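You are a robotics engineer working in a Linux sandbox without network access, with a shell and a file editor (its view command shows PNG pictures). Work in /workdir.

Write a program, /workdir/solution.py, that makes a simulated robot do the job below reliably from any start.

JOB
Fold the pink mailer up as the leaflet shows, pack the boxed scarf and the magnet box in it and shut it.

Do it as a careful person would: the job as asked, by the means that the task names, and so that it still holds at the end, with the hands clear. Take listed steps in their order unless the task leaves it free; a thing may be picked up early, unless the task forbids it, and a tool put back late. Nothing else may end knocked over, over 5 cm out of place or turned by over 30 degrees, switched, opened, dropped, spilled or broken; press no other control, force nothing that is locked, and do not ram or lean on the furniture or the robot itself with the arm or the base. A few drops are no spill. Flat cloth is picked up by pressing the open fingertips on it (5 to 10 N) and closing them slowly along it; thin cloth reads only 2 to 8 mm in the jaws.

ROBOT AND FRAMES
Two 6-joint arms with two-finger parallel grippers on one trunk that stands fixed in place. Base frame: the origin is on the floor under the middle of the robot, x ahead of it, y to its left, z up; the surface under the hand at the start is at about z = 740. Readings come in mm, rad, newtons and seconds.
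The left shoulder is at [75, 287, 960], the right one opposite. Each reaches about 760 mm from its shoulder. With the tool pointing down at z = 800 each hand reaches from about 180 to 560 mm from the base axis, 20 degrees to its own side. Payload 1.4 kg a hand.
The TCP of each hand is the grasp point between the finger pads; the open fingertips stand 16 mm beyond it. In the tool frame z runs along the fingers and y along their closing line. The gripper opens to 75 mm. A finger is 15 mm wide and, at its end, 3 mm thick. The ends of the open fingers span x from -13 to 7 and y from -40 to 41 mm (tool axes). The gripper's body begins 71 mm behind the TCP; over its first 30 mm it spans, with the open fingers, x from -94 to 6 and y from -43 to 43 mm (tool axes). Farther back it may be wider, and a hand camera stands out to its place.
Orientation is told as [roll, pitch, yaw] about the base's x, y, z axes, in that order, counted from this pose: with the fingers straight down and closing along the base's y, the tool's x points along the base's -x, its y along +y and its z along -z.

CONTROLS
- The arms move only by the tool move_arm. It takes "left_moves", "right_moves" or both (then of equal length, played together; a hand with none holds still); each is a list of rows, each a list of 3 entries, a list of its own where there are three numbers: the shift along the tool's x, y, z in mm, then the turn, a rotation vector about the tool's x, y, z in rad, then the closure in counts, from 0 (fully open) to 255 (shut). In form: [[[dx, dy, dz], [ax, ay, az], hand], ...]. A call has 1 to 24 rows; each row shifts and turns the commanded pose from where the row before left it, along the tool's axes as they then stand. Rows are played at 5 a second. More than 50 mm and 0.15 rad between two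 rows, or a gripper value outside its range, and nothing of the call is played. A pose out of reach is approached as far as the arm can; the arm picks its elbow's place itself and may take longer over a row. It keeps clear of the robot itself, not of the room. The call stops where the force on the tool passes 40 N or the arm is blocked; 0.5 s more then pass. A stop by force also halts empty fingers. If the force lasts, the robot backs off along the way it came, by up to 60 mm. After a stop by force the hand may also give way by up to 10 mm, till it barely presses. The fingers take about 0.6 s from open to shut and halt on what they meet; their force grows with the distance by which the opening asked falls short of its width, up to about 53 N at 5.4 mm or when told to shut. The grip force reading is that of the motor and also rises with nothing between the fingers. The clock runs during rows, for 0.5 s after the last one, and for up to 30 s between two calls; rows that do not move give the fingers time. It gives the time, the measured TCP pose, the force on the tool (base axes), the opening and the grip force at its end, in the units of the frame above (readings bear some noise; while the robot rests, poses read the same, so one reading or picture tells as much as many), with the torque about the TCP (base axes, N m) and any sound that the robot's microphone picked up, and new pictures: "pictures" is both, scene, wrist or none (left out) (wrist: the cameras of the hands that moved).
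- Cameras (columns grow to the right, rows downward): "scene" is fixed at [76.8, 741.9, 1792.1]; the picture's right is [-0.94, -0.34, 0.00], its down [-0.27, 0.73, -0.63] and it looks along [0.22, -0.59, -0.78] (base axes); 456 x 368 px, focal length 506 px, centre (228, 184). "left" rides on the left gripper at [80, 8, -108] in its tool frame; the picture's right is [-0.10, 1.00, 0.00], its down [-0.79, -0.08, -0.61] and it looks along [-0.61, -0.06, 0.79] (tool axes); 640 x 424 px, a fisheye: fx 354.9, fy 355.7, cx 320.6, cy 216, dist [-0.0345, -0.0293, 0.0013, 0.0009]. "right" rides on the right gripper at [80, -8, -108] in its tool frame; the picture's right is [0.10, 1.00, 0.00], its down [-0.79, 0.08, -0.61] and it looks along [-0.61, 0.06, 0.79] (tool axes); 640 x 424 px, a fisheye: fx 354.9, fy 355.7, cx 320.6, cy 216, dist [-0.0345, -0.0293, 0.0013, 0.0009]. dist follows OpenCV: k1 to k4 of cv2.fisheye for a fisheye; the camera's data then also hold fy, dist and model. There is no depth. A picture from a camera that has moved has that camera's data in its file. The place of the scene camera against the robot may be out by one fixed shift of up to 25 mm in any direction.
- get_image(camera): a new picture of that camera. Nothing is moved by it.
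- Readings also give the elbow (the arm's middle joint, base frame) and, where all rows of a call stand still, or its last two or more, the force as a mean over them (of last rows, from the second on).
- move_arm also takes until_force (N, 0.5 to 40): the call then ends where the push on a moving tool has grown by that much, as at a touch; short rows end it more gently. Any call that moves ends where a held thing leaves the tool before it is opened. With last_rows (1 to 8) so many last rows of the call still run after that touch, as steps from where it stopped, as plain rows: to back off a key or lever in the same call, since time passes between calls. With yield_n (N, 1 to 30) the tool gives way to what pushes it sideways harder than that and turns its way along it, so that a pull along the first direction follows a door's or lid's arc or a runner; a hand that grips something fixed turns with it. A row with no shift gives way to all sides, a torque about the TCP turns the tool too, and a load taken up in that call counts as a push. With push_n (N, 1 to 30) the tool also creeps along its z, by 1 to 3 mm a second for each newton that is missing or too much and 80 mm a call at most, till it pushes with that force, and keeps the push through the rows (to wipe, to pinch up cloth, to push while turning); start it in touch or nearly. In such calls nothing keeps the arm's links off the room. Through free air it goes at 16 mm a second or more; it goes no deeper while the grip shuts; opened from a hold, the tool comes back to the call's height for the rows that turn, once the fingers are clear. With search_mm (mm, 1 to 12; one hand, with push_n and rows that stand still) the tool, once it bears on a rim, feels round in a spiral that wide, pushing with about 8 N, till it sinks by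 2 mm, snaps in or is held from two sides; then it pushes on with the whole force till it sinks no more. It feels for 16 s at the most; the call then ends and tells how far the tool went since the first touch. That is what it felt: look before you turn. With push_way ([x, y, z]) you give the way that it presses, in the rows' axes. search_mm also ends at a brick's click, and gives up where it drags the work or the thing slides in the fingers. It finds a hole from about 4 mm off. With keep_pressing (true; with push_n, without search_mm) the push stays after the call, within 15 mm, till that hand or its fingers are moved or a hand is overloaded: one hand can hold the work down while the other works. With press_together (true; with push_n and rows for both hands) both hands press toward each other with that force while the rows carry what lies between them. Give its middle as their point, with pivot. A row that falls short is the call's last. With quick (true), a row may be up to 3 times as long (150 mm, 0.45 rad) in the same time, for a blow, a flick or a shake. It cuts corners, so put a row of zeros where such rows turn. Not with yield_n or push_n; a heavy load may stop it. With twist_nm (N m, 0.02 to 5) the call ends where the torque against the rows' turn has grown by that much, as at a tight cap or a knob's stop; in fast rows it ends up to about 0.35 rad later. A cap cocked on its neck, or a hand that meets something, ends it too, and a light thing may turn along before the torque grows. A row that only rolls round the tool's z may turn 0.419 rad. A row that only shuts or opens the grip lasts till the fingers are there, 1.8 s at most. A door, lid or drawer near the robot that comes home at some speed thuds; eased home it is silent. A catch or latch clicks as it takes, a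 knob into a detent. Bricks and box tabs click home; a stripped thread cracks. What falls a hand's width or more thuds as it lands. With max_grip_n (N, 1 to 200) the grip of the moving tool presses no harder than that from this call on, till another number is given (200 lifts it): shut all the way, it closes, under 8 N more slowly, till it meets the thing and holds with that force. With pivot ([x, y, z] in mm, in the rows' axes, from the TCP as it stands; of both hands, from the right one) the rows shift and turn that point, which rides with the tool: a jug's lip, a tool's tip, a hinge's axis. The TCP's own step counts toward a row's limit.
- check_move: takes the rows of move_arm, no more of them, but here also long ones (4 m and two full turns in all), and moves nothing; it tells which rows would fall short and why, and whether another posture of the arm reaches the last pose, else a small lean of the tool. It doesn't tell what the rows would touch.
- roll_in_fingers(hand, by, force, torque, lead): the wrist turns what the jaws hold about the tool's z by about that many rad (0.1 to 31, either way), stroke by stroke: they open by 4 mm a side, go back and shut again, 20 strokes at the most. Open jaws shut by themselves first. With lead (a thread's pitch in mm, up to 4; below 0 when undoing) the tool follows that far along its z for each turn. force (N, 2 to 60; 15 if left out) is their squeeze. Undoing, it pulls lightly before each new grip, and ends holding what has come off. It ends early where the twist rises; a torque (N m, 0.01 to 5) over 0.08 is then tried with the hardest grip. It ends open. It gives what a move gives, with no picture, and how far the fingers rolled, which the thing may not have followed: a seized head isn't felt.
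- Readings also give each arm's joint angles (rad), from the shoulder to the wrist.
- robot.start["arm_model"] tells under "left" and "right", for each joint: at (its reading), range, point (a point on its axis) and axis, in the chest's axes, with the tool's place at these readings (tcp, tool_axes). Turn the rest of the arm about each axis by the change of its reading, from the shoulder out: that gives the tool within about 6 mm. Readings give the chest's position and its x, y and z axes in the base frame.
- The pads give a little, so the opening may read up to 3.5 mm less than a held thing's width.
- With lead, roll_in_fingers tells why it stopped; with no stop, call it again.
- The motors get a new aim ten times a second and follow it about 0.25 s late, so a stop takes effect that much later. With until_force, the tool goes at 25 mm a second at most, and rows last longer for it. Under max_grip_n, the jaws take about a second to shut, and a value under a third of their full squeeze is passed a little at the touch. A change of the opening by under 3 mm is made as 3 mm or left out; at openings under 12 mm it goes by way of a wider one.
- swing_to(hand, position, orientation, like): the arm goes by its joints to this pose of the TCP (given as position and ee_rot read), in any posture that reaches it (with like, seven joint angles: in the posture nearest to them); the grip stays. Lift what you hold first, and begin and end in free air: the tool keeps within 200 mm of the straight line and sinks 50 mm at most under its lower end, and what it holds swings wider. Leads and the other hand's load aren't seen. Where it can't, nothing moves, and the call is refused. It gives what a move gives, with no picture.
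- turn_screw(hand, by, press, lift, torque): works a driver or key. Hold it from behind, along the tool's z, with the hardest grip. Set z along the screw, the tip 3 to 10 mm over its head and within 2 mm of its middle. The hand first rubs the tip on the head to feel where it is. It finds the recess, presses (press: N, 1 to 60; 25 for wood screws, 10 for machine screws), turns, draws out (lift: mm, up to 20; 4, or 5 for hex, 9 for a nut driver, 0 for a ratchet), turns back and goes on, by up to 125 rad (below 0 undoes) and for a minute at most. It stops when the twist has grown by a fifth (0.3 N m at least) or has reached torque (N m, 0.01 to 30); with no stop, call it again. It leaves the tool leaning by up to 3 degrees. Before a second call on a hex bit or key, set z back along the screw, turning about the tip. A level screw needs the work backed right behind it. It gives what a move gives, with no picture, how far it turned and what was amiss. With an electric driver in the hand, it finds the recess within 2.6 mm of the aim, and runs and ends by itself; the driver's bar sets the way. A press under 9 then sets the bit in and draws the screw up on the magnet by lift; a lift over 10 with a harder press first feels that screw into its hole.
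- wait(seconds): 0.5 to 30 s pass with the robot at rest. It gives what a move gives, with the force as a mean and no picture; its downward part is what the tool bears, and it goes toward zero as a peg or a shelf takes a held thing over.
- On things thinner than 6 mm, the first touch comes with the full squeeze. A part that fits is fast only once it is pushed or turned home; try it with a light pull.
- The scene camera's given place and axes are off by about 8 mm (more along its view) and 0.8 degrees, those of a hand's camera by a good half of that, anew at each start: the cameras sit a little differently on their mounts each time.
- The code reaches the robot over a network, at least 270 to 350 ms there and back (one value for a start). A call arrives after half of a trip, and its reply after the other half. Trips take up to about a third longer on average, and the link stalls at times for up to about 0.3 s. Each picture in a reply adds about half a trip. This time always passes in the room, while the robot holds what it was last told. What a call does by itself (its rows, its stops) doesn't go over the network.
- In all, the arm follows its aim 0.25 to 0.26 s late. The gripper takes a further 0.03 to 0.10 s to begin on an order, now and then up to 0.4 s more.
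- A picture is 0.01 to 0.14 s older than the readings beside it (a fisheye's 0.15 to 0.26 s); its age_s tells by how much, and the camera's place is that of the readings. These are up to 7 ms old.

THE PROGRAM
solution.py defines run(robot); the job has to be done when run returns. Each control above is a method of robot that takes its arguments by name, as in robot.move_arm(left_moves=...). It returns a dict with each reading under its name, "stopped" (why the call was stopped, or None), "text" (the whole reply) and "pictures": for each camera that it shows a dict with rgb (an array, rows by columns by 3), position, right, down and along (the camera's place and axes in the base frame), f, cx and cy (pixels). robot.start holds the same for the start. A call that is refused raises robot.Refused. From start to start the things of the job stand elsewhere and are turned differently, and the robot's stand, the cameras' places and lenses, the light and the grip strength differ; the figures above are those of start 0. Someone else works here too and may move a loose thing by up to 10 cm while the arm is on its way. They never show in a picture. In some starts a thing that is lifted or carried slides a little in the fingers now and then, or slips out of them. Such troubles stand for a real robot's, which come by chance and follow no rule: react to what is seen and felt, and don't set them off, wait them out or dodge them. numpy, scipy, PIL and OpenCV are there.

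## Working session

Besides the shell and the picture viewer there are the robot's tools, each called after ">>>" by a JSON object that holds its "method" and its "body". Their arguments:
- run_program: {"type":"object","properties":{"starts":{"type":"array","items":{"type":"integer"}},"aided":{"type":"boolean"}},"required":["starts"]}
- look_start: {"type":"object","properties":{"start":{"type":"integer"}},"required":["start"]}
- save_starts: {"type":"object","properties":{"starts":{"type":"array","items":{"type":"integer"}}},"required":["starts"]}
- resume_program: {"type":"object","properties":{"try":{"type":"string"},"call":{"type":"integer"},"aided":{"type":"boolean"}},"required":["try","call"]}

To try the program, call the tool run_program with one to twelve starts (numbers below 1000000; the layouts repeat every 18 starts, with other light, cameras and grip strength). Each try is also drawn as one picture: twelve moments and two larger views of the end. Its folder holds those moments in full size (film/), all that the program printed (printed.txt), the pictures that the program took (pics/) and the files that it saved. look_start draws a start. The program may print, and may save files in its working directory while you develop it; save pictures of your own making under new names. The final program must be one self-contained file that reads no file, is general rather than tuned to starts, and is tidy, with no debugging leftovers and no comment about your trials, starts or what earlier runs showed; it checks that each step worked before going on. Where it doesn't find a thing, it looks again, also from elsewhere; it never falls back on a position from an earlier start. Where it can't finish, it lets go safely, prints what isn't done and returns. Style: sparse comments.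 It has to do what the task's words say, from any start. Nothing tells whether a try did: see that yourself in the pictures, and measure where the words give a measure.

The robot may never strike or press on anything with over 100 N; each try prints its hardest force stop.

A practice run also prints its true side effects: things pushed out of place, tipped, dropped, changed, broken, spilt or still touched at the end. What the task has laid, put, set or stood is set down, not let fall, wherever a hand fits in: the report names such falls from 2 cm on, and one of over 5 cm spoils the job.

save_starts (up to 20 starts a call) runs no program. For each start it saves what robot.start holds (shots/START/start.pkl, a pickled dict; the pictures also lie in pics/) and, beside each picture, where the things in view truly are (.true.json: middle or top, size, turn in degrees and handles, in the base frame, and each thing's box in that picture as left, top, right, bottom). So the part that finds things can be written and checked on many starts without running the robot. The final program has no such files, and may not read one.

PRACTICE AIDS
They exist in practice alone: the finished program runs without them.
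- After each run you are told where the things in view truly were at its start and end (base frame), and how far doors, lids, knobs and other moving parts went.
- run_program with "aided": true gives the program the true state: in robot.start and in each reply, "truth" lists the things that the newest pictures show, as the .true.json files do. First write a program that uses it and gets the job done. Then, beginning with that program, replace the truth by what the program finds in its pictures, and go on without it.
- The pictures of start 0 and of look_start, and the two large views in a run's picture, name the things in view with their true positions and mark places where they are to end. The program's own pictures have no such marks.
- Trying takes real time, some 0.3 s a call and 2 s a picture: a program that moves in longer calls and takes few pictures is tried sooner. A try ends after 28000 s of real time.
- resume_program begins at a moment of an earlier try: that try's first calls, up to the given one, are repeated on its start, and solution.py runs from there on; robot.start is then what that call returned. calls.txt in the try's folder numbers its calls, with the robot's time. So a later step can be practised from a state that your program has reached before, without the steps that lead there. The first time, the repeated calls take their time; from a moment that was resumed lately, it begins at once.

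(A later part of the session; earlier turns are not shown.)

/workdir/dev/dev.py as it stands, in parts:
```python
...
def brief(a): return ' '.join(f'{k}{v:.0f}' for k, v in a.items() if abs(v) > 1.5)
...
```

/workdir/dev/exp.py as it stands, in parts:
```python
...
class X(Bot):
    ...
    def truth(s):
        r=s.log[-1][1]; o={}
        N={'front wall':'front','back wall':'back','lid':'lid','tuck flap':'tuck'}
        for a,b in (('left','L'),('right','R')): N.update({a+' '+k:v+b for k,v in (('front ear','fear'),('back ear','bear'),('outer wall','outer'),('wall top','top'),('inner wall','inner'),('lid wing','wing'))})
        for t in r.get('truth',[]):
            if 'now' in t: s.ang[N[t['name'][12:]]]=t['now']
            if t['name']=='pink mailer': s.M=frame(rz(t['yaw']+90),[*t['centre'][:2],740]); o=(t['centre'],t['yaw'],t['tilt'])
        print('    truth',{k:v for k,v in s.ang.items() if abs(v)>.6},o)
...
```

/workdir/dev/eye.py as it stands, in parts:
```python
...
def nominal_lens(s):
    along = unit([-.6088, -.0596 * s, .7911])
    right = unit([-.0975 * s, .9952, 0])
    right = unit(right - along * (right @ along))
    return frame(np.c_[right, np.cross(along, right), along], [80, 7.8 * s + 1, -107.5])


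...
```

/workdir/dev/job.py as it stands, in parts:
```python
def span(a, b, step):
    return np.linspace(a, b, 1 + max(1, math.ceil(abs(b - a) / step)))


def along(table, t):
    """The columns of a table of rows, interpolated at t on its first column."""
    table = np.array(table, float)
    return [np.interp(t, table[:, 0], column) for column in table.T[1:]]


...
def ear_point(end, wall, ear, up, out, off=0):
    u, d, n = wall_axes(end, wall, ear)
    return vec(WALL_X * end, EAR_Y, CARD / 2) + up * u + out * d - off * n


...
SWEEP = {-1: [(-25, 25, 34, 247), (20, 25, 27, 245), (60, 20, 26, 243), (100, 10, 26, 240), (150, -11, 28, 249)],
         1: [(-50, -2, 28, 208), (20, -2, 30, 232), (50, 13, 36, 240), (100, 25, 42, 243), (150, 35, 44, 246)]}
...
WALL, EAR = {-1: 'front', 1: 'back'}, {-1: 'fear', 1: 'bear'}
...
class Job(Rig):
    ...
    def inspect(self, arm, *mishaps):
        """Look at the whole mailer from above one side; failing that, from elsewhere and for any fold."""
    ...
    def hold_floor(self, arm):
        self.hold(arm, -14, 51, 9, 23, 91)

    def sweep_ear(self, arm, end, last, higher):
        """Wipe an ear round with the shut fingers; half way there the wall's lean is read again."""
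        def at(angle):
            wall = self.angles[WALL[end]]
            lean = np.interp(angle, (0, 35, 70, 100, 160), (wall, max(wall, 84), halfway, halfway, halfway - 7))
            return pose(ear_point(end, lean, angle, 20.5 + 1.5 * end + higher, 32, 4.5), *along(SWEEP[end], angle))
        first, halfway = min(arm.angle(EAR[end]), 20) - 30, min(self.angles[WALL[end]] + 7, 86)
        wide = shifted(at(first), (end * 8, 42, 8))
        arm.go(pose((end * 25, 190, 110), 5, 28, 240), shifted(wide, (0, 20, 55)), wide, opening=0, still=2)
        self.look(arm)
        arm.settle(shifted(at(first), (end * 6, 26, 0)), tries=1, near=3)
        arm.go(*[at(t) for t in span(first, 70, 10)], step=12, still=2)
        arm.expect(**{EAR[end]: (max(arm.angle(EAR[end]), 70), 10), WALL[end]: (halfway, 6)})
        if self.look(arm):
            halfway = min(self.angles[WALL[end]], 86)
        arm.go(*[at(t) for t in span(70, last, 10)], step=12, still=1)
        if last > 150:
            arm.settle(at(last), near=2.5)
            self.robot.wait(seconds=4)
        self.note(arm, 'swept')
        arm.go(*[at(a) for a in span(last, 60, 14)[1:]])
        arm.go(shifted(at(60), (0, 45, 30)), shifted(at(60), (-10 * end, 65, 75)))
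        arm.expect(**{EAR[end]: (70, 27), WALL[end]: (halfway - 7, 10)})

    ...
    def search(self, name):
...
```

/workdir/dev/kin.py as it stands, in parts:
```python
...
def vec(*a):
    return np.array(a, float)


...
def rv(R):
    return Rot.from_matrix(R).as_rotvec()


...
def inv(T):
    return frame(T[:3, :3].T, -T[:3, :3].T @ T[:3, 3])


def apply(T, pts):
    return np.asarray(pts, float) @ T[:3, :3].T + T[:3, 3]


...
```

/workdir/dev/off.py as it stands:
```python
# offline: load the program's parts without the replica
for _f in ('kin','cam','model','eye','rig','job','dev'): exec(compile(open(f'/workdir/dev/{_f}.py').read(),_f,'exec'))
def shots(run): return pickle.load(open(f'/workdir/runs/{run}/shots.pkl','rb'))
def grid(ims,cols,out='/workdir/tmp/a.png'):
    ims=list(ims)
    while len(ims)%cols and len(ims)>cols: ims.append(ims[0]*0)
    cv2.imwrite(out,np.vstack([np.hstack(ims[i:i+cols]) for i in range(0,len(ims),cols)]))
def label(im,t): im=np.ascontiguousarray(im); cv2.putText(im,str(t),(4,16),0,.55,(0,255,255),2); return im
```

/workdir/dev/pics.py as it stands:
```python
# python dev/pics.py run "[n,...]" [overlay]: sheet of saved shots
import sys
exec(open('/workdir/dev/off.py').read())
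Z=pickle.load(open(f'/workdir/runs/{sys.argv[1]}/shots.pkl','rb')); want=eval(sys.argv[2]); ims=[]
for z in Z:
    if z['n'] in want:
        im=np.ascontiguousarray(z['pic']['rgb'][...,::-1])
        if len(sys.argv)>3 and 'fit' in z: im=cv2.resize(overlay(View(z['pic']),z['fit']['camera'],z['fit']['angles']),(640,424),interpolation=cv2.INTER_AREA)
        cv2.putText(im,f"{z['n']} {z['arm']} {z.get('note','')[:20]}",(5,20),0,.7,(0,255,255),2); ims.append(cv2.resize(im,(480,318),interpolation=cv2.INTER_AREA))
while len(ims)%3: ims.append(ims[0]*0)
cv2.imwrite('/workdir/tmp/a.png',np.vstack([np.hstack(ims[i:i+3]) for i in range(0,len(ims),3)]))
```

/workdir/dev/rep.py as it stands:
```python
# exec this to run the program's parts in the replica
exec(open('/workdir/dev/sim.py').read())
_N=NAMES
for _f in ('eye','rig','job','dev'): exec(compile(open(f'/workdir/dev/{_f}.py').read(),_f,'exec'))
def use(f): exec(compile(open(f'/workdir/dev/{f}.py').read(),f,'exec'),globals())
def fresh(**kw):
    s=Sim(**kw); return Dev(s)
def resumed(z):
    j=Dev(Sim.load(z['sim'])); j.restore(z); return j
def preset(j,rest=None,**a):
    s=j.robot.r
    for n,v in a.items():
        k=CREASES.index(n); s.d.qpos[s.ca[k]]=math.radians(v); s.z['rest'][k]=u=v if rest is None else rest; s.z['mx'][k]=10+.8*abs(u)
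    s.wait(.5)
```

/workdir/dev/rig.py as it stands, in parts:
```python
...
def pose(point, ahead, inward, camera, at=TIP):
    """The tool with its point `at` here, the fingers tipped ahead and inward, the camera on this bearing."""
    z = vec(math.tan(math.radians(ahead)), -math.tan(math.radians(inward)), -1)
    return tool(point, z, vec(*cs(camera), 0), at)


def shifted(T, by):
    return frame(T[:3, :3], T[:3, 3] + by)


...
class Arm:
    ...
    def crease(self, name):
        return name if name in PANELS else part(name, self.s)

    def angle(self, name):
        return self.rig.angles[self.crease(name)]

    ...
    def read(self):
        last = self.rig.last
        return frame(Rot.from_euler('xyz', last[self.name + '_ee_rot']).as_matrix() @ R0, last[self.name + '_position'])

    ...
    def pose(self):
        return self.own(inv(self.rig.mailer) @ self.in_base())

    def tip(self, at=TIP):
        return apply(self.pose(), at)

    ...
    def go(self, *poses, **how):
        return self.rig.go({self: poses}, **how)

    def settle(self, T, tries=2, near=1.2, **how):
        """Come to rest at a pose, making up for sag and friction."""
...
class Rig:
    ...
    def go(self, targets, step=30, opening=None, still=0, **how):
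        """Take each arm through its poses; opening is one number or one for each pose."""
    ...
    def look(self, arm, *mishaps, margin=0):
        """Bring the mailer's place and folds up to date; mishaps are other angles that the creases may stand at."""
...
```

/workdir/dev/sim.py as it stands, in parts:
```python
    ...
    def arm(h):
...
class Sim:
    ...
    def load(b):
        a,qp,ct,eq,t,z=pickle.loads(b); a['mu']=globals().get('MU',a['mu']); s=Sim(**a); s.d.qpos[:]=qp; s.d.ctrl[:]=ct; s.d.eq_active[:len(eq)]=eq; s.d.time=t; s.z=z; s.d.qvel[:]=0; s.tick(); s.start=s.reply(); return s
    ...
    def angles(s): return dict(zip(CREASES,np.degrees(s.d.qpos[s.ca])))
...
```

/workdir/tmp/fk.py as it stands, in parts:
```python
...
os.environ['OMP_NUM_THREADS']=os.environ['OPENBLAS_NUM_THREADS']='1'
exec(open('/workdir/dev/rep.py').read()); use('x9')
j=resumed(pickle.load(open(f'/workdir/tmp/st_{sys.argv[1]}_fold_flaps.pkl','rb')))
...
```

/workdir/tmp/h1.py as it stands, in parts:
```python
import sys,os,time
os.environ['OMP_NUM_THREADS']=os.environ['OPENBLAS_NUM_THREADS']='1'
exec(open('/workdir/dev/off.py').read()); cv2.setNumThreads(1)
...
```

```bash
cd /workdir; python dev/pics.py 048_start214 "[170,174,180,206,210,215]" ov; sed -n 1,30p runs/048_start214/out.txt | cut -c1-200; python - <<'E'
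exec(open('/workdir/dev/off.py').read())
import pickle
np.set_printoptions(precision=1,suppress=True)
for r in ('048_start214','048_start32','048_start46','048_start205','048_start211'):
    S=pickle.load(open(f'/workdir/runs/{r}/shots.pkl','rb'))
    for a,s in (('left',1),('right',-1)):
        z=[z for z in S if z['arm']==a][2]; d=inv(nominal_lens(s))@z['lens']
        print(r,a,d[:3,3],np.degrees(rv(d[:3,:3])))
E
```

```text
locate [495.  -64.5] 0 M [481.0, -80.0] 0 tilt 0
 10 l look 295/315 tip [-17.8 121.6 114.6] moved [14.  10.   4.3]  M [481.0, -80.0] 0 tilt 0 est [496. -65.] -1
 11 r look 342/359 tip [-19.6  95.1 109.4] moved [ 14.7 -14.5  -0.5]  M [481.0, -80.0] 0 tilt 0 est [491. -67.] -2
 13 l look 276/306 tip [ 59.1 182.6  17.3] moved [-4.  -4.7 -0.7]  M [481.0, -80.0] 0 tilt 0 est [493. -64.] -1
 16 r look 307/330 tip [ 61.3 184.1  26.9] moved [ 3.8 -6.7  7. ]  M [481.0, -80.0] 0 tilt 0 est [494. -67.] -1
 26 l look 362/390 tip [ 60.4 207.3  73.9] moved [-6.8 -0.4  1.9]  M [386.0, -76.0] -4 tilt 0 est [400. -62.] -5
 27 r look 352/369 tip [ 90.2 203.3  70.6] moved [-2.3 -6.8 -0.9]  M [386.0, -76.0] -4 tilt 0 est [401. -65.] -4
=== survey call 28 t 41 
 31 r look 232/234 tip [ 0.6 57.9 18.5] moved [ 7.7 13.4 -5.1]  M [386.0, -76.0] -4 tilt 0 est [392. -61.] -5
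 37 l look 201/220 tip [ 84.4 114.2  28.7] moved [-5.7  0.3 -1.2]  M [386.0, -76.0] -4 tilt 0 est [400. -65.] -5
 41 l down tip [ 86.2 106.7   7.7] o 74.9 g 0 F [3.6, -1.4, 8.9]  M [386.0, -76.0] -4 tilt 0
 42 l preloaded tip [85.9 98.6  5.6] o 74.9 g 0 F [-7.5, 9.3, 6.5]  M [386.0, -76.0] -4 tilt 0
 44 l pried tip [86.6 85.7 36.8] o 74.9 g 0 F [2.1, 5.1, -0.8] bearL36 M [386.0, -76.0] -4 tilt 0
 46 l look 212/213 tip [ 88.  113.3  43.2] moved [-1.7 -1.2 -1.4] bearL14 M [386.0, -76.0] -4 tilt 0 est [400. -63.] -5
 50 l look 213/236 tip [ 91.5 136.7  24.5] moved [ 0.1 -1.1  1.5] bearL14 M [386.0, -76.0] -4 tilt 0 est [401. -63.] -4
 56 l grip tip [92.3 98.6 15.9] o 2.4 g 27 F [1.4, 0.1, 1.2] bearL42 M [388.0, -76.0] -5 tilt 0
 57 l turn 40 tip [ 76.8 100.4  33.6] o 2.9 g 27 F [9.9, -2.6, -6.5] back31 bearL41 M [389.0, -75.0] -5 tilt 1
 58 l turn 65 tip [ 61.9 103.8  38. ] o 2.6 g 26 F [8.1, -2.6, -5.5] back59 bearL33 M [389.0, -75.0] -5 tilt 1
 60 l turn 92 tip [ 61.1 105.7  45.8] o 2.2 g 53 F [-4.4, -0.1, -3.6] outerR3 topR2 bearR-2 back92 wingL-7 M [390.0, -75.0] -5 tilt 4
 65 l turn 140 tip [ 9.8 99.3 39.2] o 2.2 g 53 F [2.9, -1.9, -1.3] outerR2 back135 bearL-22 wingL-25 M [368.0, -84.0] 4 tilt 3
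 66 l turn 162 tip [-5.4 84.4 43.2] o 2.2 g 53 F [-2.6, 1.1, 8.6] outerR2 bearR-16 back145 bearL-29 wingL-32 M [371.0, -102.0] 8 tilt 15
 68 l turn 97 tip [ 54.6 104.8  45.8] o 1.9 g 53 F [3.1, -0.5, -0.6] fearR2 bearR-16 back97 bearL-18 wingL-14 M [400.0, -83.0] 7 tilt 4
 71 l look 261/308 tip [ 70.  158.3  71.1] moved [10.5  2.8 -1. ] bearR-16 back87 bearL-9 wingL-14 M [400.0, -83.0] 7 tilt 0 est [413. -73.] 7
 75 l look 138/176 tip [ 67.2 179.7  16.6] moved [ 3.9 -3.4  0.7] bearR-12 back87 bearL-9 wingL-14 M [400.0, -83.0] 7 tilt 0 est [412. -72.] 6
 78 r look 92/156 tip [ 70.8 187.1  22.7] moved [ 5.2 -2.6  5. ] bearR-12 back87 bearL-9 wingL-14 M [400.0, -83.0] 7 tilt 0 est [410. -71.] 7
 88 l look 180/217 tip [ 59.8 207.5  69.2] moved [-8.3 -2.7 -0.7] bearR-12 back87 bearL-9 wingL-14 M [368.0, -76.0] -4 tilt 0 est [385. -63.] -4
 89 r look 134/198 tip [ 94.  212.1  67.5] moved [ 2.7 -5.8 -0.7] bearR-12 back87 bearL-9 wingL-14 M [368.0, -76.0] -4 tilt 0 est [385. -66.] -4
 91 l look 228/245 tip [-57.9 188.6  21.1] moved [2.4 2.4 1.6] bearR-12 back87 bearL-9 wingL-14 M [368.0, -76.0] -4 tilt 0 est [384. -67.] -4
 94 r look 182/224 tip [-59.7 186.9  18. ] moved [-1.2 -0.4 -1.2] bearR-12 back87 bearL-9 wingL-14 M [368.0, -76.0] -4 tilt 0 est [383. -69.] -4
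 104 l look 306/334 tip [-51.2 204.3  68.6] moved [11.  -3.9  0.3] bearR-12 back87 bearL-9 wingL-14 M [383.0, -75.0] 0 tilt 0 est [399. -66.] 1
048_start214 left [-0.7  0.4  1.3] [ 0.2 -0.1 -0.5]
048_start214 right [-0.3  0.3 -3.7] [-0.  -0.3  0.4]
048_start32 left [-1.2 -0.5  1.7] [0.1 0.2 0. ]
048_start32 right [ 0.4 -4.7 -2.3] [ 0.3 -0.2 -0.5]
048_start46 left [-0.4  2.4  0.7] [0.3 0.2 0.5]
048_start46 right [-1.  -0.3 13.2] [-0.2  0.6  0.3]
048_start205 left [ 1.9  2.5 -4.2] [ 0.1  0.4 -0.2]
048_start205 right [ 2.8 -0.2  9.3] [-0.3 -0.2 -0.1]
048_start211 left [-0.6 -1.1 -4.8] [ 0.2 -0.1 -0.5]
048_start211 right [-1.4  0.8  0.9] [0.1 0.4 0.2]
```

View /workdir/tmp/a.png

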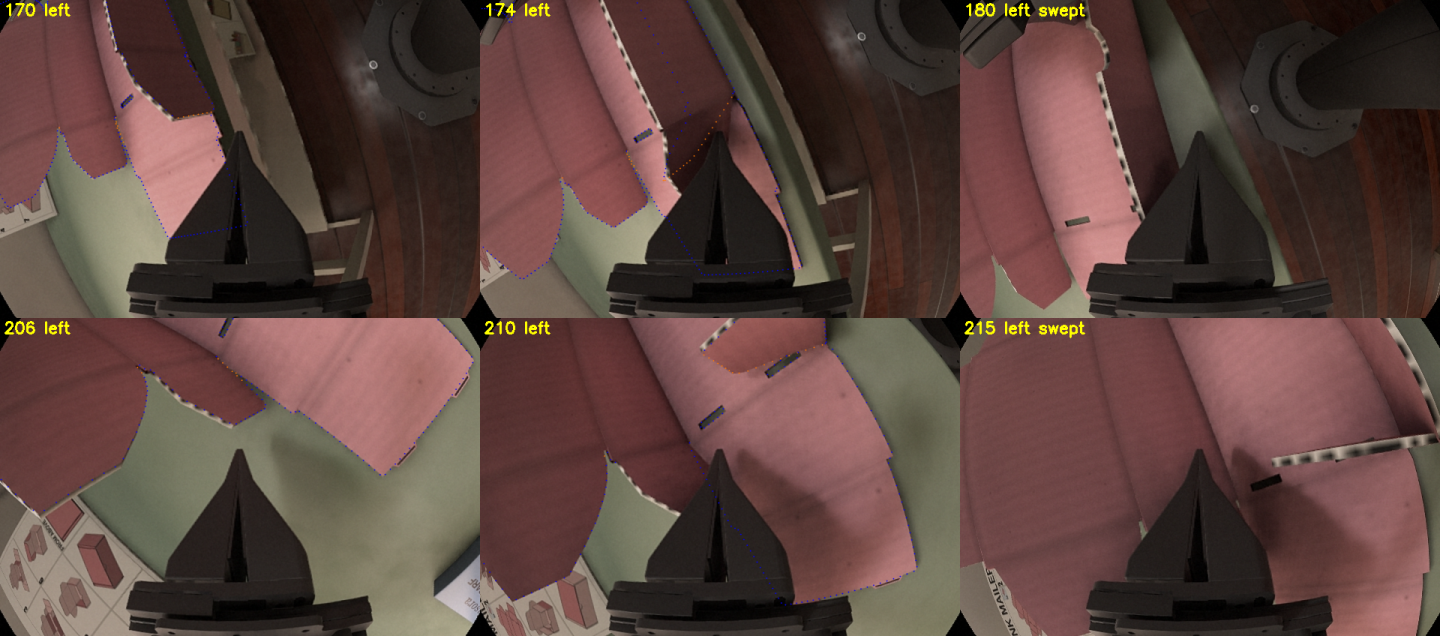

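```bash
cd /workdir; sed -n '/^def find_lens/,/^def hull_mask/p' dev/eye.py; sed -n '1,/^def glare/p' dev/eye.py | head -70; cat > tmp/ln.py <<'E'
exec(open('/workdir/dev/off.py').read())
import pickle,glob,re,os
np.set_printoptions(precision=1,suppress=True)
for d in sorted(glob.glob('/workdir/runs/04[348]_*'),key=lambda d:(int(d.split('start')[1]),d)):
    S=pickle.load(open(d+'/shots.pkl','rb')); txt=open(d+'/out.txt').read().split('=== fold_flaps')[0]; line=os.path.basename(d)
    for a,s in (('left',1),('right',-1)):
        z=[z for z in S if z['arm']==a][2]; D=inv(nominal_lens(s))@z['lens']
        g=lambda k:[[float(v) for v in m.split()] for m in re.findall(r' %s %s tip \[([^]]*)\]'%(a[0],k),txt)]
        dn=[p[2] for p in g('down') if p[1]>95]; rg=[p[2] for p in g('ridge 5')]
        line+=f' | {a[0]} {D[:3,3]} down {np.round(dn[:4])} ridge {np.round(rg[:2])}'
    print(re.sub(r' +',' ',line).replace('.]',']').replace('. ',' '))
E
python tmp/ln.py
```

```text
def find_lens(s, shots):
    """The camera's place on the gripper, from the fingers' outline in (picture, opening) pairs."""
    base = nominal_lens(s)

    def lens(x):
        return frame(rm(x[:3] * .002) @ base[:3, :3], base[:3, 3] + x[3:])

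    def shown(view, rows, x):
        at = view.project(apply(inv(lens(x)), rows[:, :3]))
        t = view.project(apply(inv(lens(x)), rows[:, :3] + rows[:, 3:])) - at
        n = np.c_[-t[:, 1], t[:, 0]] / np.linalg.norm(t, axis=1)[:, None]
        return at + n * .55, n

    def misfit(x, matches):
        return np.concatenate([((shown(view, rows, x)[0] - found) * n).sum(1) * good
                               for view, rows, found, n, good in matches] + [x * .25])

    x = np.zeros(6)
    for reach in (26, 14, 8, 5, 3):
        matches, steps = [], np.arange(-reach, reach + .01, .25)
        for view, opening in shots:
            rows = finger_outline(opening)
            at, n = shown(view, rows, x)
            g = strip(cv2.GaussianBlur(view.rgb.astype('float32'), (0, 0), .7), at, n, steps)
            rise = g[:, 6:] - g[:, :-6]
            edge = np.linalg.norm(rise, axis=-1) * (rise.sum(-1) > 0)
            matches.append((view, rows, at + n * steps[3:-3][edge.argmax(1)][:, None], n, edge.max(1) > 20))
        x = least_squares(misfit, x, loss='soft_l1', f_scale=reach / 8, args=(matches,)).x
    return lens(x)


def hull_mask(view, lens, solids):


NAMES = list(PANELS)
SLOTS = [vec((17.6 * a, 79.3 * b, 1), (38.9 * a, 79.3 * b, 1), (38.9 * a, 83.5 * b, 1), (17.6 * a, 83.5 * b, 1))
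         for a in (1, -1) for b in (1, -1)]


def rim_samples(pitch=4.5):
    """Rows of panel, x, y, outward normal, and the panel across a crease (-1 at a cut edge, -2 at a slot)."""
    rows = []
    loops = [(name, vec(*PANELS[name][3]), 1) for name in NAMES] + [('floor', slot, -1) for slot in SLOTS]
    for name, loop, sense in loops:
        ends = np.roll(loop, -1, 0)
        turn = sense * np.sign((loop[:, 0] * ends[:, 1] - loop[:, 1] * ends[:, 0]).sum())
        near = [n for n in NAMES if name == PANELS[n][0] or n == PANELS[name][0]]
        for a, b in zip(loop, ends):
            d = b[:2] - a[:2]
            out, count = unit([d[1], -d[0]]) * turn, max(1, round(np.linalg.norm(d) / pitch))
            for k in range(count):
                p = a[:2] + d * (k + .5) / count
                across = [NAMES.index(n) for n in near if not a[2] and
                          cv2.pointPolygonTest(np.float32(PANELS[n][3])[:, :2].copy(), tuple(p + out), False) > 0]
                rows.append([NAMES.index(name), *p, *out, across[0] if across else -1 if sense > 0 else -2])
    return np.array(rows)


def half_planes():
    out = np.tile(vec(0, 0, -1), (len(NAMES), 12, 1))
    for k, name in enumerate(NAMES):
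        hull = cv2.convexHull(np.float32(PANELS[name][3])[:, :2].copy())[:, 0].astype(float)
        for i, (a, b) in enumerate(zip(hull, np.roll(hull, -1, 0))):
            n = unit([b[1] - a[1], a[0] - b[0]])
            out[k, i] = *n, -n @ a
    return out


def lineage(name):
    return [] if name == 'floor' else [name] + lineage(PANELS[name][0])


RIM, BOUNDS = rim_samples(), half_planes()
OWNER, ACROSS = RIM[:, 0].astype(int), RIM[:, 5].astype(int)
MOST = np.array([92 if c.rstrip('LR') in ('front', 'back', 'outer') else 180 for c in CREASES])
MOVES = np.array([[c in lineage(n) for c in CREASES] for n in NAMES])


def crossings(eye, points, F):
    """For each panel, how far beyond each point (mm) the sight line meets it; nan where it misses."""
    e = np.einsum('kji,kj->ki', F[:, :3, :3], eye - F[:, :3, 3]) - [0, 0, CARD / 2]
    far = np.linalg.norm(points - eye, axis=1)
    d = ((points - eye) / far[:, None]) @ F[:, :3, :3]
    t = -e[:, None, 2] / (d[..., 2] + 1e-9)
    at = e[:, None, :2] + d[..., :2] * t[..., None]
    inside = (at @ BOUNDS[:, :, :2].transpose(0, 2, 1) + BOUNDS[:, None, :, 2]).max(-1) < 0
    return np.where(inside & (t > 0), t - far, np.nan)


def strip(img, at, normal, steps):
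    P = (at[:, None] + normal[:, None] * steps[:, None]).astype('float32')
    return cv2.remap(img, P[..., 0], P[..., 1], cv2.INTER_LINEAR) if len(P) else np.zeros((0, len(steps), 3))


def glare(rgb):
043_start20 | l [-2 1.6 0.2] down [8 5 2] ridge [65] | r [-3.6 -1.8 -3.4] down [8] ridge [68]
043_start22 | l [-3.3 2.1 -3.5] down [7 8 6 5] ridge [65] | r [-3.1 0.6 -3.5] down [6] ridge [68]
043_start23 | l [-3.5 -2 -6.2] down [8 6 4] ridge [67] | r [-5.2 -2.4 6 ] down [5] ridge [66]
043_start24 | l [ 3.8 -0.8 2.6] down [6] ridge [65] | r [-0.1 0.3 5.5] down [8 5 5] ridge [67]
044_start24 | l [ 3.8 -0.8 2.6] down [6 6] ridge [67] | r [-0.1 0.3 5.5] down [7 5 3] ridge [67]
043_start25 | l [-1.3 0.3 -8.1] down [8 5 3] ridge [66] | r [-2.4 5.5 2.6] down [6] ridge [69]
043_start26 | l [ 2.8 0.1 -9.3] down [9 9 8 5] ridge [66] | r [2.8 1.8 1.1] down [6] ridge [69]
043_start29 | l [-0.6 3.5 9.7] down [8 7 6] ridge [68] | r [-2.3 -2.1 -7 ] down [7 6 6] ridge [67]
043_start30 | l [ 0.2 0.5 -1.9] down [9 6 4] ridge [67] | r [ 0.1 -4.6 5.3] down [6 7 7] ridge [67]
043_start32 | l [-1.1 -0.6 1.7] down [] ridge [] | r [ 0.5 -4.6 -2.3] down [] ridge []
044_start32 | l [-1.2 -0.6 1.7] down [ 8 -2 5] ridge [67] | r [ 0.5 -4.6 -2.3] down [6 6] ridge [66]
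048_start32 | l [-1.2 -0.5 1.7] down [8 6 4] ridge [67] | r [ 0.4 -4.7 -2.3] down [5 6] ridge [68]
043_start33 | l [-3.3 -1.3 -4 ] down [6] ridge [69] | r [ 1.4 2.8 11.2] down [8 3 2] ridge [66]
043_start34 | l [-1.4 0.1 3.3] down [ 8 -3 6] ridge [65] | r [ 3 -0.2 -0.1] down [6 5 7] ridge [67]
043_start35 | l [-1.3 0.6 -6.2] down [7] ridge [68] | r [1.5 3.7 3.2] down [9 3 6 6] ridge [66]
044_start36 | l [7.2 0.1 7.9] down [8 8 5] ridge [] | r [-0.6 -3.7 2.6] down [6] ridge [68]
048_start36 | l [7.1 0.1 7.9] down [8 6 5] ridge [66] | r [-0.6 -3.6 2.7] down [6 7] ridge [67]
044_start37 | l [-2.2 -2.4 -0.2] down [7 7 7] ridge [68] | r [-0.3 0.7 2 ] down [8 5 5] ridge [68]Traceback (most recent call last):
  File "/workdir/tmp/ln.py", line 7, in <module>
    z=[z for z in S if z['arm']==a][2]; D=inv(nominal_lens(s))@z['lens']
      ~~~~~~~~~~~~~~~~~~~~~~~~~~~~~^^^
IndexError: list index out of range
```

```bash
cd /workdir; sed -i "s/04\[348\]_/048_/" tmp/ln.py; python tmp/ln.py; for d in runs/048_*; do echo -n "$(basename $d) "; sed -n '/=== front_wall/,/=== first_ears/p' $d/out.txt | grep -B1 swept | grep -v '^--' | head -4 | python -c "
import sys,re
for l in sys.stdin:
    t=re.search(r'tip (\[[^]]*\])',l)[1]; a=l.split()[1]; S='L' if a=='l' else 'R'; mv=re.search(r'moved (\[[^]]*\])',l)
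    l=l[l.index('tip'):]; g=lambda k:(re.search(k+r'(-?\d+)',l) or [0,'0'])[1]
    x=float(t[1:].split()[0])
    if mv: print('|',a,re.sub(' +',' ',t),'mv',re.sub(' +',' ',mv[1]),(g('front'),g('fear'+S)) if x<0 else (g('back'),g('bear'+S)),end=' ')
print()" | tr -d "'"; done
```

```text
048_start32 | l [-1.2 -0.5 1.7] down [8 6 4] ridge [67] | r [ 0.4 -4.7 -2.3] down [5 6] ridge [68]
048_start36 | l [7.1 0.1 7.9] down [8 6 5] ridge [66] | r [-0.6 -3.6 2.7] down [6 7] ridge [67]
048_start39 | l [ 0.8 1 -9.7] down [9 6 5] ridge [66 65] | r [-2.4 0.4 -2.4] down [6] ridge [69]
048_start41 | l [ 1.6 1.7 -9.7] down [7 5 7] ridge [66] | r [ 0.1 -2.8 -9.5] down [6 6] ridge [67]
048_start46 | l [-0.4 2.4 0.7] down [7 7 5 4] ridge [66] | r [-1 -0.3 13.2] down [6] ridge [66]
048_start120 | l [-0.6 -0.7 0.6] down [8 6 5] ridge [66] | r [1.2 0.3 3.7] down [6 6] ridge [68]
048_start127 | l [-3.6 1.5 -4.6] down [7 6] ridge [68] | r [ 0.2 -0 -3 ] down [7 5 5] ridge [68 68]
048_start146 | l [ 0.1 1 -4.3] down [8 5 6] ridge [66] | r [-0.5 1.1 -2.3] down [6] ridge [67 66]
048_start201 | l [-2.5 0 -2.8] down [5] ridge [69] | r [0.8 0.9 4.3] down [7 5 3] ridge [66]
048_start205 | l [ 1.9 2.5 -4.2] down [8 7 5 4] ridge [67] | r [ 2.8 -0.2 9.3] down [7] ridge [65]
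048_start211 | l [-0.6 -1.1 -4.8] down [ 7 3 -0] ridge [65] | r [-1.4 0.8 0.9] down [6 7 7] ridge [67]
048_start214 | l [-0.7 0.4 1.3] down [ 8 -3] ridge [] | r [-0.3 0.3 -3.7] down [] ridge []
048_start120 | l [-20.8 104.3 17.1] mv [ 0.8 0.5 -4.3] (91, 68) | l [ 35.9 104. 18.7] mv [ 6. -0.1 -1.1] (86, 58) 
048_start127 | r [-23.9 103.8 16.6] mv [-0.6 1.7 -3.3] (93, 67) | r [ 28.4 106.8 17. ] mv [ 0.1 1.9 -0.8] (88, 60) 
048_start146 | l [-20.6 105. 14.6] mv [ 2.1 1.3 -5.3] (93, 67) | l [ 24.8 107.5 18.1] mv [-0.9 2.3 -2.1] (88, 62) 
048_start201 | r [-18.4 104.6 15.6] mv [ 2.1 1.8 -5.4] (92, 69) | r [ 28. 104.5 19.3] mv [ 1. 2.3 -2.7] (86, 64) 
048_start205 | l [-16.4 101.3 17.3] mv [ 3.1 0.5 -5.4] (90, 76) | l [ 27.6 104. 15.1] mv [-0.6 2.6 -5.3] (81, 66) 
048_start211 | l [-18.8 110.8 18.2] mv [ 3. 7.5 -2.9] (90, 61) | l [ 29.2 106.5 17.9] mv [-4.8 0. -5.7] (90, 59) 
048_start214 | l [-45. 104.6 22.1] mv [-16.2 -1.9 -0.1] (94, 36) | l [-37.4 104.4 21.1] mv [-5.7 -0.7 -0.2] (93, 49) 
048_start32 | l [-21.8 103.3 17.8] mv [ 1.4 2.1 -4.2] (92, 69) | l [ 31.5 103.4 15.2] mv [ 1.7 -0.4 -3.9] (86, 63) 
048_start36 | l [-23.6 102.3 18.5] mv [-0.7 1. -2.4] (92, 70) | l [ 31.5 104. 19.8] mv [ 3.7 -0. -2.1] (89, 61) 
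048_start39 | l [-21.9 107.1 16.4] mv [ 1. 1.7 -5.4] (92, 64) | l [ 33. 104.4 13.8] mv [ 1.7 0.9 -3.2] (87, 60) 
048_start41 | l [-21.4 104.8 20.3] mv [ 1. -0.4 -3.5] (91, 68) | l [ 20.7 107.5 21.5] mv [-3.8 4.9 -0.4] (88, 17) 
048_start46 | l [-18.6 102. 17.4] mv [ 1.6 0.2 -4. ] (92, 72) | l [ 30.3 102.4 13.3] mv [ 1.6 1.2 -3.6] (81, 66) 
```

```bash
cd /workdir; sed -n '/=== front_wall/,$p' runs/048_start214/out.txt | head -22 | sed -E 's/ tilt 0//; s/\.0\b//g; s/  +/ /g; s/wingL-?[0-9]+ //; s/(fear|bear)R-?[0-9]+ //g' | cut -c1-200;  sed -n '/=== front_wall/,$p' runs/048_start120/out.txt | head -12 | sed -E 's/ tilt 0//; s/\.0\b//g; s/  +/ /g; s/wingL-?[0-9]+ //; s/(fear|bear)R-?[0-9]+ //g' | cut -c1-200; python - <<'E'
exec(open('/workdir/dev/off.py').read())
import pickle
ims=[]
for r,ns in (('048_start214',(206,210,224,242)),('048_start120',None),('048_start41',None)):
    S=pickle.load(open(f'/workdir/runs/{r}/shots.pkl','rb'))
    if ns is None:
        L=[z for z in S if 'sweep_ear' in z.get('by',[])][2:4]; 
    else: L=[z for z in S if z['n'] in ns and 'by' in z]
    for z in L:
        im=cv2.resize(z['pic']['rgb'][:300,150:490,::-1],None,fx=1.1,fy=1.1); cv2.putText(im,f"{r[9:]} {z['n']}",(3,18),0,.6,(0,255,255),2); ims.append(im)
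cv2.imwrite('/workdir/tmp/b.png',np.vstack([np.hstack(ims[:4]),np.hstack(ims[4:8])]))
E
```

```text
=== front_wall call 160 t 302 front90 fearL-7 back74 bearL-9 wingL-17
 162 r look 134/154 tip [-8.3 71.5 22.2] moved [ 4.8 14.8 -0.2] front90 fearL-7 back74 bearL-9 M [388, -73] 4 est [397. -57.] 3
 168 l look 276/301 tip [ 3.9 201.4 118.9] moved [-0.5 9.7 2.4] front90 fearL-7 back74 bearL-9 M [389, -73] 4 est [399. -66.] 3
 170 l look 126/137 tip [-85.5 157.3 26.3] moved [-1.2 6.8 2.2] front90 fearL-7 back74 bearL-9 M [389, -73] 4 est [401. -71.] 3
 174 l look 105/146 WRONG fearL60/36 front82/94 tip [-45. 104.6 22.1] moved [-16.2 -1.9 -0.1] front94 fearL36 back74 bearL-9 M [396, -74] 0 est [408. -72.] 1
 180 l swept tip [-48.7 55.6 24.5] o 0 g 41 F [-7.3, 7.9, 6] front97 fearL20 back75 bearL-9 M [412, -80] -9
 184 l look 313/341 tip [-31.7 182.1 112.6] moved [-44.1 -0.5 -6.2] front90 fearL13 back75 bearL-9 M [413, -79] -9 est [421. -71.] -10
 186 l look 154/156 tip [-68.4 155.3 39.3] moved [1.5 3.2 1.7] front90 fearL13 back75 bearL-9 M [413, -79] -9 est [421. -74.] -9
 190 l look 116/152 WRONG fearL65/49 front87/93 tip [-37.4 104.4 21.1] moved [-5.7 -0.7 -0.2] front93 fearL49 back75 bearL-9 M [415, -80] -10 est [423. -73.] -10
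 195 l swept tip [-42.4 57.2 24.9] o 0 g 41 F [-4.5, 1.6, -0.4] front79 fearL171 back75 bearL-9 M [416, -80] -11
 199 l look 350/380 tip [ -5.8 184.3 118.3] moved [-3.1 -3.3 -4.8] front75 fearL101 back75 bearL-9 M [416, -79] -11 est [425. -71.] -11
 201 l nudged tip [ 55.2 109.3 123.2] o 0 g 41 F [-1.2, 1.4, -3.3] front75 fearL101 back94 bearL-9 M [416, -79] -11
 204 l look 338/374 WRONG wingL-8/-0 tip [ -5.4 182.7 118.8] moved [-1. -2.6 -1.2] front75 fearL101 back87 bearL-9 M [416, -79] -11 est [425. -69.] -11
 206 l look 104/118 tip [ 78.3 143.6 38.2] moved [-6.2 -1.2 0.2] front75 fearL101 back87 bearL-9 M [416, -79] -11 est [428. -69.] -12
 210 l look 98/106 WRONG bearL70/19 tip [ 22.9 107.4 19.9] moved [6.1 3.7 0.7] front75 fearL101 back87 bearL19 M [416, -79] -11 est [426. -71.] -12
 215 l swept tip [43.5 56.5 27.3] o 0 g 41 F [-5.4, 3.1, 3.2] front75 fearL101 back73 bearL12 M [417, -79] -11
 219 l look 321/338 tip [ 1.4 186.8 116.7] moved [-1.4 -0.9 1. ] front75 fearL101 back73 bearL14 M [417, -79] -11 est [426. -70.] -12
 221 l look 92/106 tip [ 81.4 152.6 32. ] moved [-3.1 -2.3 1. ] front75 fearL101 back73 bearL14 M [417, -78] -11 est [428. -69.] -12
 224 l look 96/104 WRONG bearL70/16 tip [ 30. 104. 22.7] moved [ 2.2 2.9 -1.3] front75 fearL101 back77 bearL16 M [417, -78] -11 est [427. -71.] -12
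 228 l swept tip [46.8 56.5 29.8] o 0 g 41 F [-3.5, 3.4, 4.7] front75 fearL101 back72 bearL13 M [417, -78] -11
 232 l look 344/364 tip [ 3.5 185.7 117.2] moved [ 0.3 -0.6 0.9] front75 fearL101 back71 bearL14 M [417, -78] -11 est [426. -70.] -12
 234 l nudged tip [ 48.4 113.7 115.5] o 0 g 41 F [4.8, -0.2, -1.4] front75 fearL101 back94 bearL14 M [417, -78] -10
=== front_wall call 142 t 280 fearL-4 front90 bearL-8 back78 wingL-15
 144 r look 142/162 WRONG fearL-10/-4 tip [-21.3 49.8 22.1] moved [-5.4 0.5 0.9] fearL-4 front90 bearL-8 back78 M [409, -30] 0 est [410. -38.] -1
 150 l look 274/344 tip [ 1.3 196. 117.6] moved [-2.3 2.7 -1.4] fearL-4 front90 bearL-8 back78 M [409, -30] 0 est [410. -39.] -1
 152 l look 138/172 tip [-86.3 149.4 26.8] moved [ 1.6 -0. 0.1] fearL-4 front90 bearL-8 back78 M [409, -30] 0 est [410. -38.] -1
 155 l look 150/163 tip [-20.8 104.3 17.1] moved [ 0.8 0.5 -4.3] fearL68 front91 bearL-8 back78 M [410, -30] 0 est [409. -39.] -1
 160 l swept tip [-42. 56.9 22.4] o 0 g 37 F [-3.6, 1.6, 2.2] fearL161 front75 bearL-8 back78 M [410, -30] 0
 164 l look 342/406 tip [ -4.3 189.5 124.3] moved [-2.5 0.8 2.5] fearL95 front75 bearL-8 back78 M [410, -30] 0 est [410. -41.] -1
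 166 l look 134/146 tip [ 77. 147.9 26.7] moved [-6.2 0.4 -2.7] fearL95 front75 bearL-8 back78 M [410, -30] 0 est [413. -40.] -2
 170 l look 124/134 tip [ 35.9 104. 18.7] moved [ 6. -0.1 -1.1] fearL95 front75 bearL58 back86 M [410, -30] 0 est [411. -39.] -2
 175 l swept tip [43.1 56.6 25.2] o 0 g 38 F [1, 0.6, 1.6] fearL95 front75 bearL158 back72 M [411, -29] 0
 179 l look 346/402 tip [ 5.5 186.8 121.1] moved [-0.9 -1.5 3.8] fearL95 front75 bearL94 back72 M [411, -29] 0 est [411. -40.] -1
=== first_ears call 184 t 368 fearL95 front75 bearL94 back72 wingL-14
```

View /workdir/tmp/b.png

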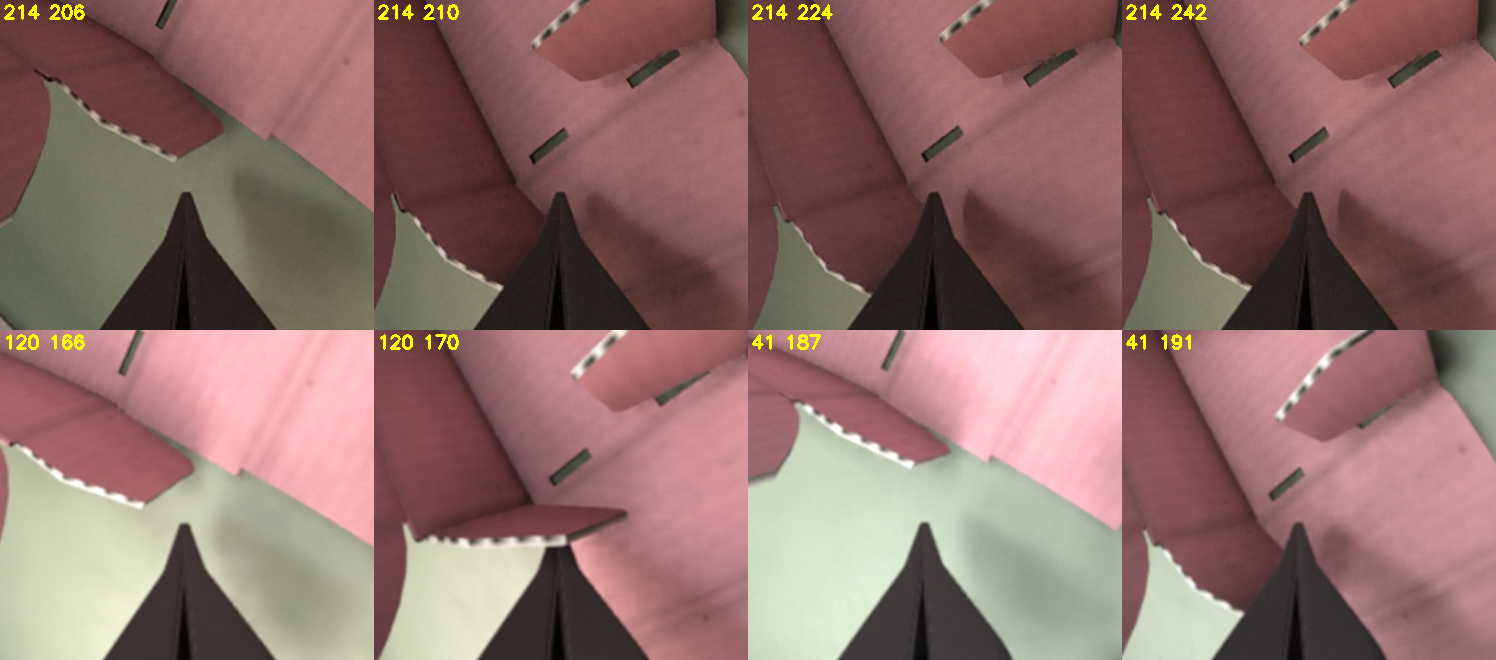

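```bash
cd /workdir; python - <<'E'
exec(open('/workdir/dev/off.py').read())
import pickle,glob
np.set_printoptions(precision=1,suppress=True)
for r in sorted(glob.glob('/workdir/runs/048_*')):
    S=pickle.load(open(f'{r}/shots.pkl','rb'))
    L=[z for z in S if 'sweep_ear' in z.get('by',[])][:8 if '214' in r else 0]+[z for z in S if 'sweep_ear' in z.get('by',[])][2:4 if '214' not in r else 0]
    out=''
    for z in L:
        T=z['fit']['camera']@inv(z['lens']); s=1 if z['arm']=='left' else -1
        d=T[:3,2]; out+=f" | {z['n']} {apply(T,vec(3,0,14.5))*[1,s,1]} ah{np.degrees(np.arctan2(d[0],-d[2])):.0f} in{np.degrees(np.arctan2(-s*d[1],-d[2])):.0f} cam{np.degrees(np.arctan2(s*T[1,0],T[0,0]))%360:.0f} B{z['truth']['back']:.0f} e{z['truth']['bear'+('L' if s>0 else 'R')]:.0f}"
    print(r[-8:],out)
E
cat > tmp/sw.py <<'E'
import sys,io,contextlib,os,re
os.environ['OMP_NUM_THREADS']=os.environ['OPENBLAS_NUM_THREADS']='1'
exec(open('/workdir/dev/rep.py').read()); use('x9')
j=resumed(pickle.load(open(f'/workdir/tmp/st_{sys.argv[1]}_s_front.pkl','rb')))
with contextlib.redirect_stdout(io.StringIO()):
    j.hold_floor(j.lead.other); j.inspect(j.lead)
    preset(j,back=int(sys.argv[2])); j.inspect(j.lead)
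print(brief(j.robot.truth))
def trial(t):
    off,name=t; arm=j.lead; self=j; end=1; log=[]; up,out,tab=VAR[name]
    def at(angle):
        wall = self.angles[WALL[end]]
        lean = np.interp(angle, (0, 35, 70, 100, 160), (wall, max(wall, 84), halfway, halfway, halfway - 7))
        return pose(ear_point(end, lean, angle, up, out, 4.5)+off, *along(tab or SWEEP[end], angle))
    with contextlib.redirect_stdout(io.StringIO()):
        first, halfway = min(arm.angle(EAR[end]), 20) - 30, min(self.angles[WALL[end]] + 7, 86)
        wide = shifted(at(first), (end * 8, 42, 8))
        arm.go(pose((end * 25, 190, 110), 5, 28, 240), shifted(wide, (0, 20, 55)), wide, opening=0, still=2)
        self.look(arm)
        arm.settle(shifted(at(first), (end * 6, 26, 0)), tries=1, near=3)
        a=first
        for b in (10,30,50,70):
            arm.go(*[at(t) for t in span(a, b, 10)], step=12); a=b
            log.append(f"{j.robot.truth['back']:.0f}/{j.robot.truth[arm.crease('bear')]:.0f}")
    return f'{name} {off}: '+' '.join(log)+f' {arm.tip()}'
VAR=dict(old=(22,32,None))
exec(os.environ.get('X',''))
import multiprocessing as mp
jobs=[(b,n) for n in sys.argv[3].split(',') for b in eval(sys.argv[4])]
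with mp.get_context('fork').Pool(2,maxtasksperchild=1) as P:
    for r in P.imap(trial,jobs,1): print(r,flush=True)
E
time python tmp/sw.py a 87 old "[(0,0,0),(0,5,0),(0,10,0),(-5,5,0),(-5,5,5),(-8,8,0),(0,5,-6),(0,5,8)]"
```

```text
start120  | 166 [ 77.  147.9  26.7] ah-4 in29 cam205 B78 e-8 | 170 [ 35.9 104.   18.7] ah19 in37 cam228 B86 e58
start127  | 173 [ 81.2 149.5  33.9] ah-4 in30 cam205 B88 e-7 | 177 [ 28.4 106.8  17. ] ah19 in36 cam229 B88 e60
start146  | 142 [ 84.2 147.6  39.3] ah-3 in30 cam206 B88 e-6 | 146 [ 24.8 107.5  18.1] ah18 in37 cam229 B88 e62
start201  | 156 [ 85.9 148.9  27.9] ah-3 in29 cam205 B81 e-8 | 160 [ 28.  104.5  19.3] ah18 in37 cam228 B86 e64
start205  | 155 [ 86.3 156.2  35.4] ah-2 in29 cam207 B79 e-4 | 159 [ 27.6 104.   15.1] ah17 in37 cam228 B81 e66
start211  | 190 [ 88.6 147.5  47.1] ah-2 in30 cam204 B89 e-12 | 194 [ 29.2 106.5  17.9] ah18 in36 cam229 B90 e59
start214  | 170 [-85.5 157.3  26.3] ah18 in33 cam238 B74 e-9 | 174 [-45.  104.6  22.1] ah17 in24 cam240 B74 e-9 | 186 [-68.4 155.3  39.3] ah27 in35 cam235 B75 e-9 | 190 [-37.4 104.4  21.1] ah16 in24 cam237 B75 e-9 | 206 [ 78.3 143.6  38.2] ah7 in30 cam210 B87 e-9 | 210 [ 22.9 107.4  19.9] ah18 in38 cam228 B87 e19 | 221 [ 81.4 152.6  32. ] ah8 in29 cam217 B73 e14 | 224 [ 30.  104.   22.7] ah18 in38 cam228 B77 e16
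_start32  | 202 [ 84.9 149.4  30.6] ah-3 in29 cam205 B80 e-9 | 206 [ 31.5 103.4  15.2] ah18 in36 cam229 B86 e63
_start36  | 157 [ 79.8 152.9  31.4] ah-4 in28 cam206 B88 e-7 | 161 [ 31.5 104.   19.8] ah18 in37 cam228 B89 e61
_start39  | 156 [ 82.1 150.4  31.9] ah-3 in30 cam206 B82 e-7 | 160 [ 33.  104.4  13.8] ah18 in36 cam229 B87 e60
_start41  | 187 [ 83.3 148.9  38.4] ah-3 in29 cam206 B88 e-6 | 191 [ 20.7 107.5  21.5] ah17 in38 cam227 B88 e17
_start46  | 181 [ 80.7 155.2  30.1] ah-3 in29 cam207 B80 e-4 | 185 [ 30.3 102.4  13.3] ah17 in36 cam228 B81 e66
front87 back87 fearL-7 bearL-9 wingL-30 fearR-28 bearR-22
old (0, 0, 0): 92/4 92/19 92/40 92/61 [ 32.3 104.   20.6]
old (0, 5, 0): 92/3 92/18 92/37 92/57 [ 29.7 108.7  20.4]
old (0, 10, 0): 91/3 91/17 91/34 91/52 [ 28.74837395 113.48569855  20.44242137]
old (-5, 5, 0): 91/8 92/25 92/42 92/60 [ 27.10144634 108.17839579  21.46355065]
old (-5, 5, 5): 92/8 92/24 92/42 92/59 [ 27.06097034 108.20050653  26.3507157 ]
old (-8, 8, 0): 91/11 92/27 92/43 91/59 [ 23.68848524 110.67315414  21.85523417]
old (0, 5, -6): 91/4 91/18 91/37 91/57 [ 29.79722368 108.70180454  14.39274139]
old (0, 5, 8): 92/3 92/17 92/37 92/57 [ 29.69137091 108.65122142  28.40116242]
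real	0m10.406s
user	0m16.043s
sys	0m0.200s
```

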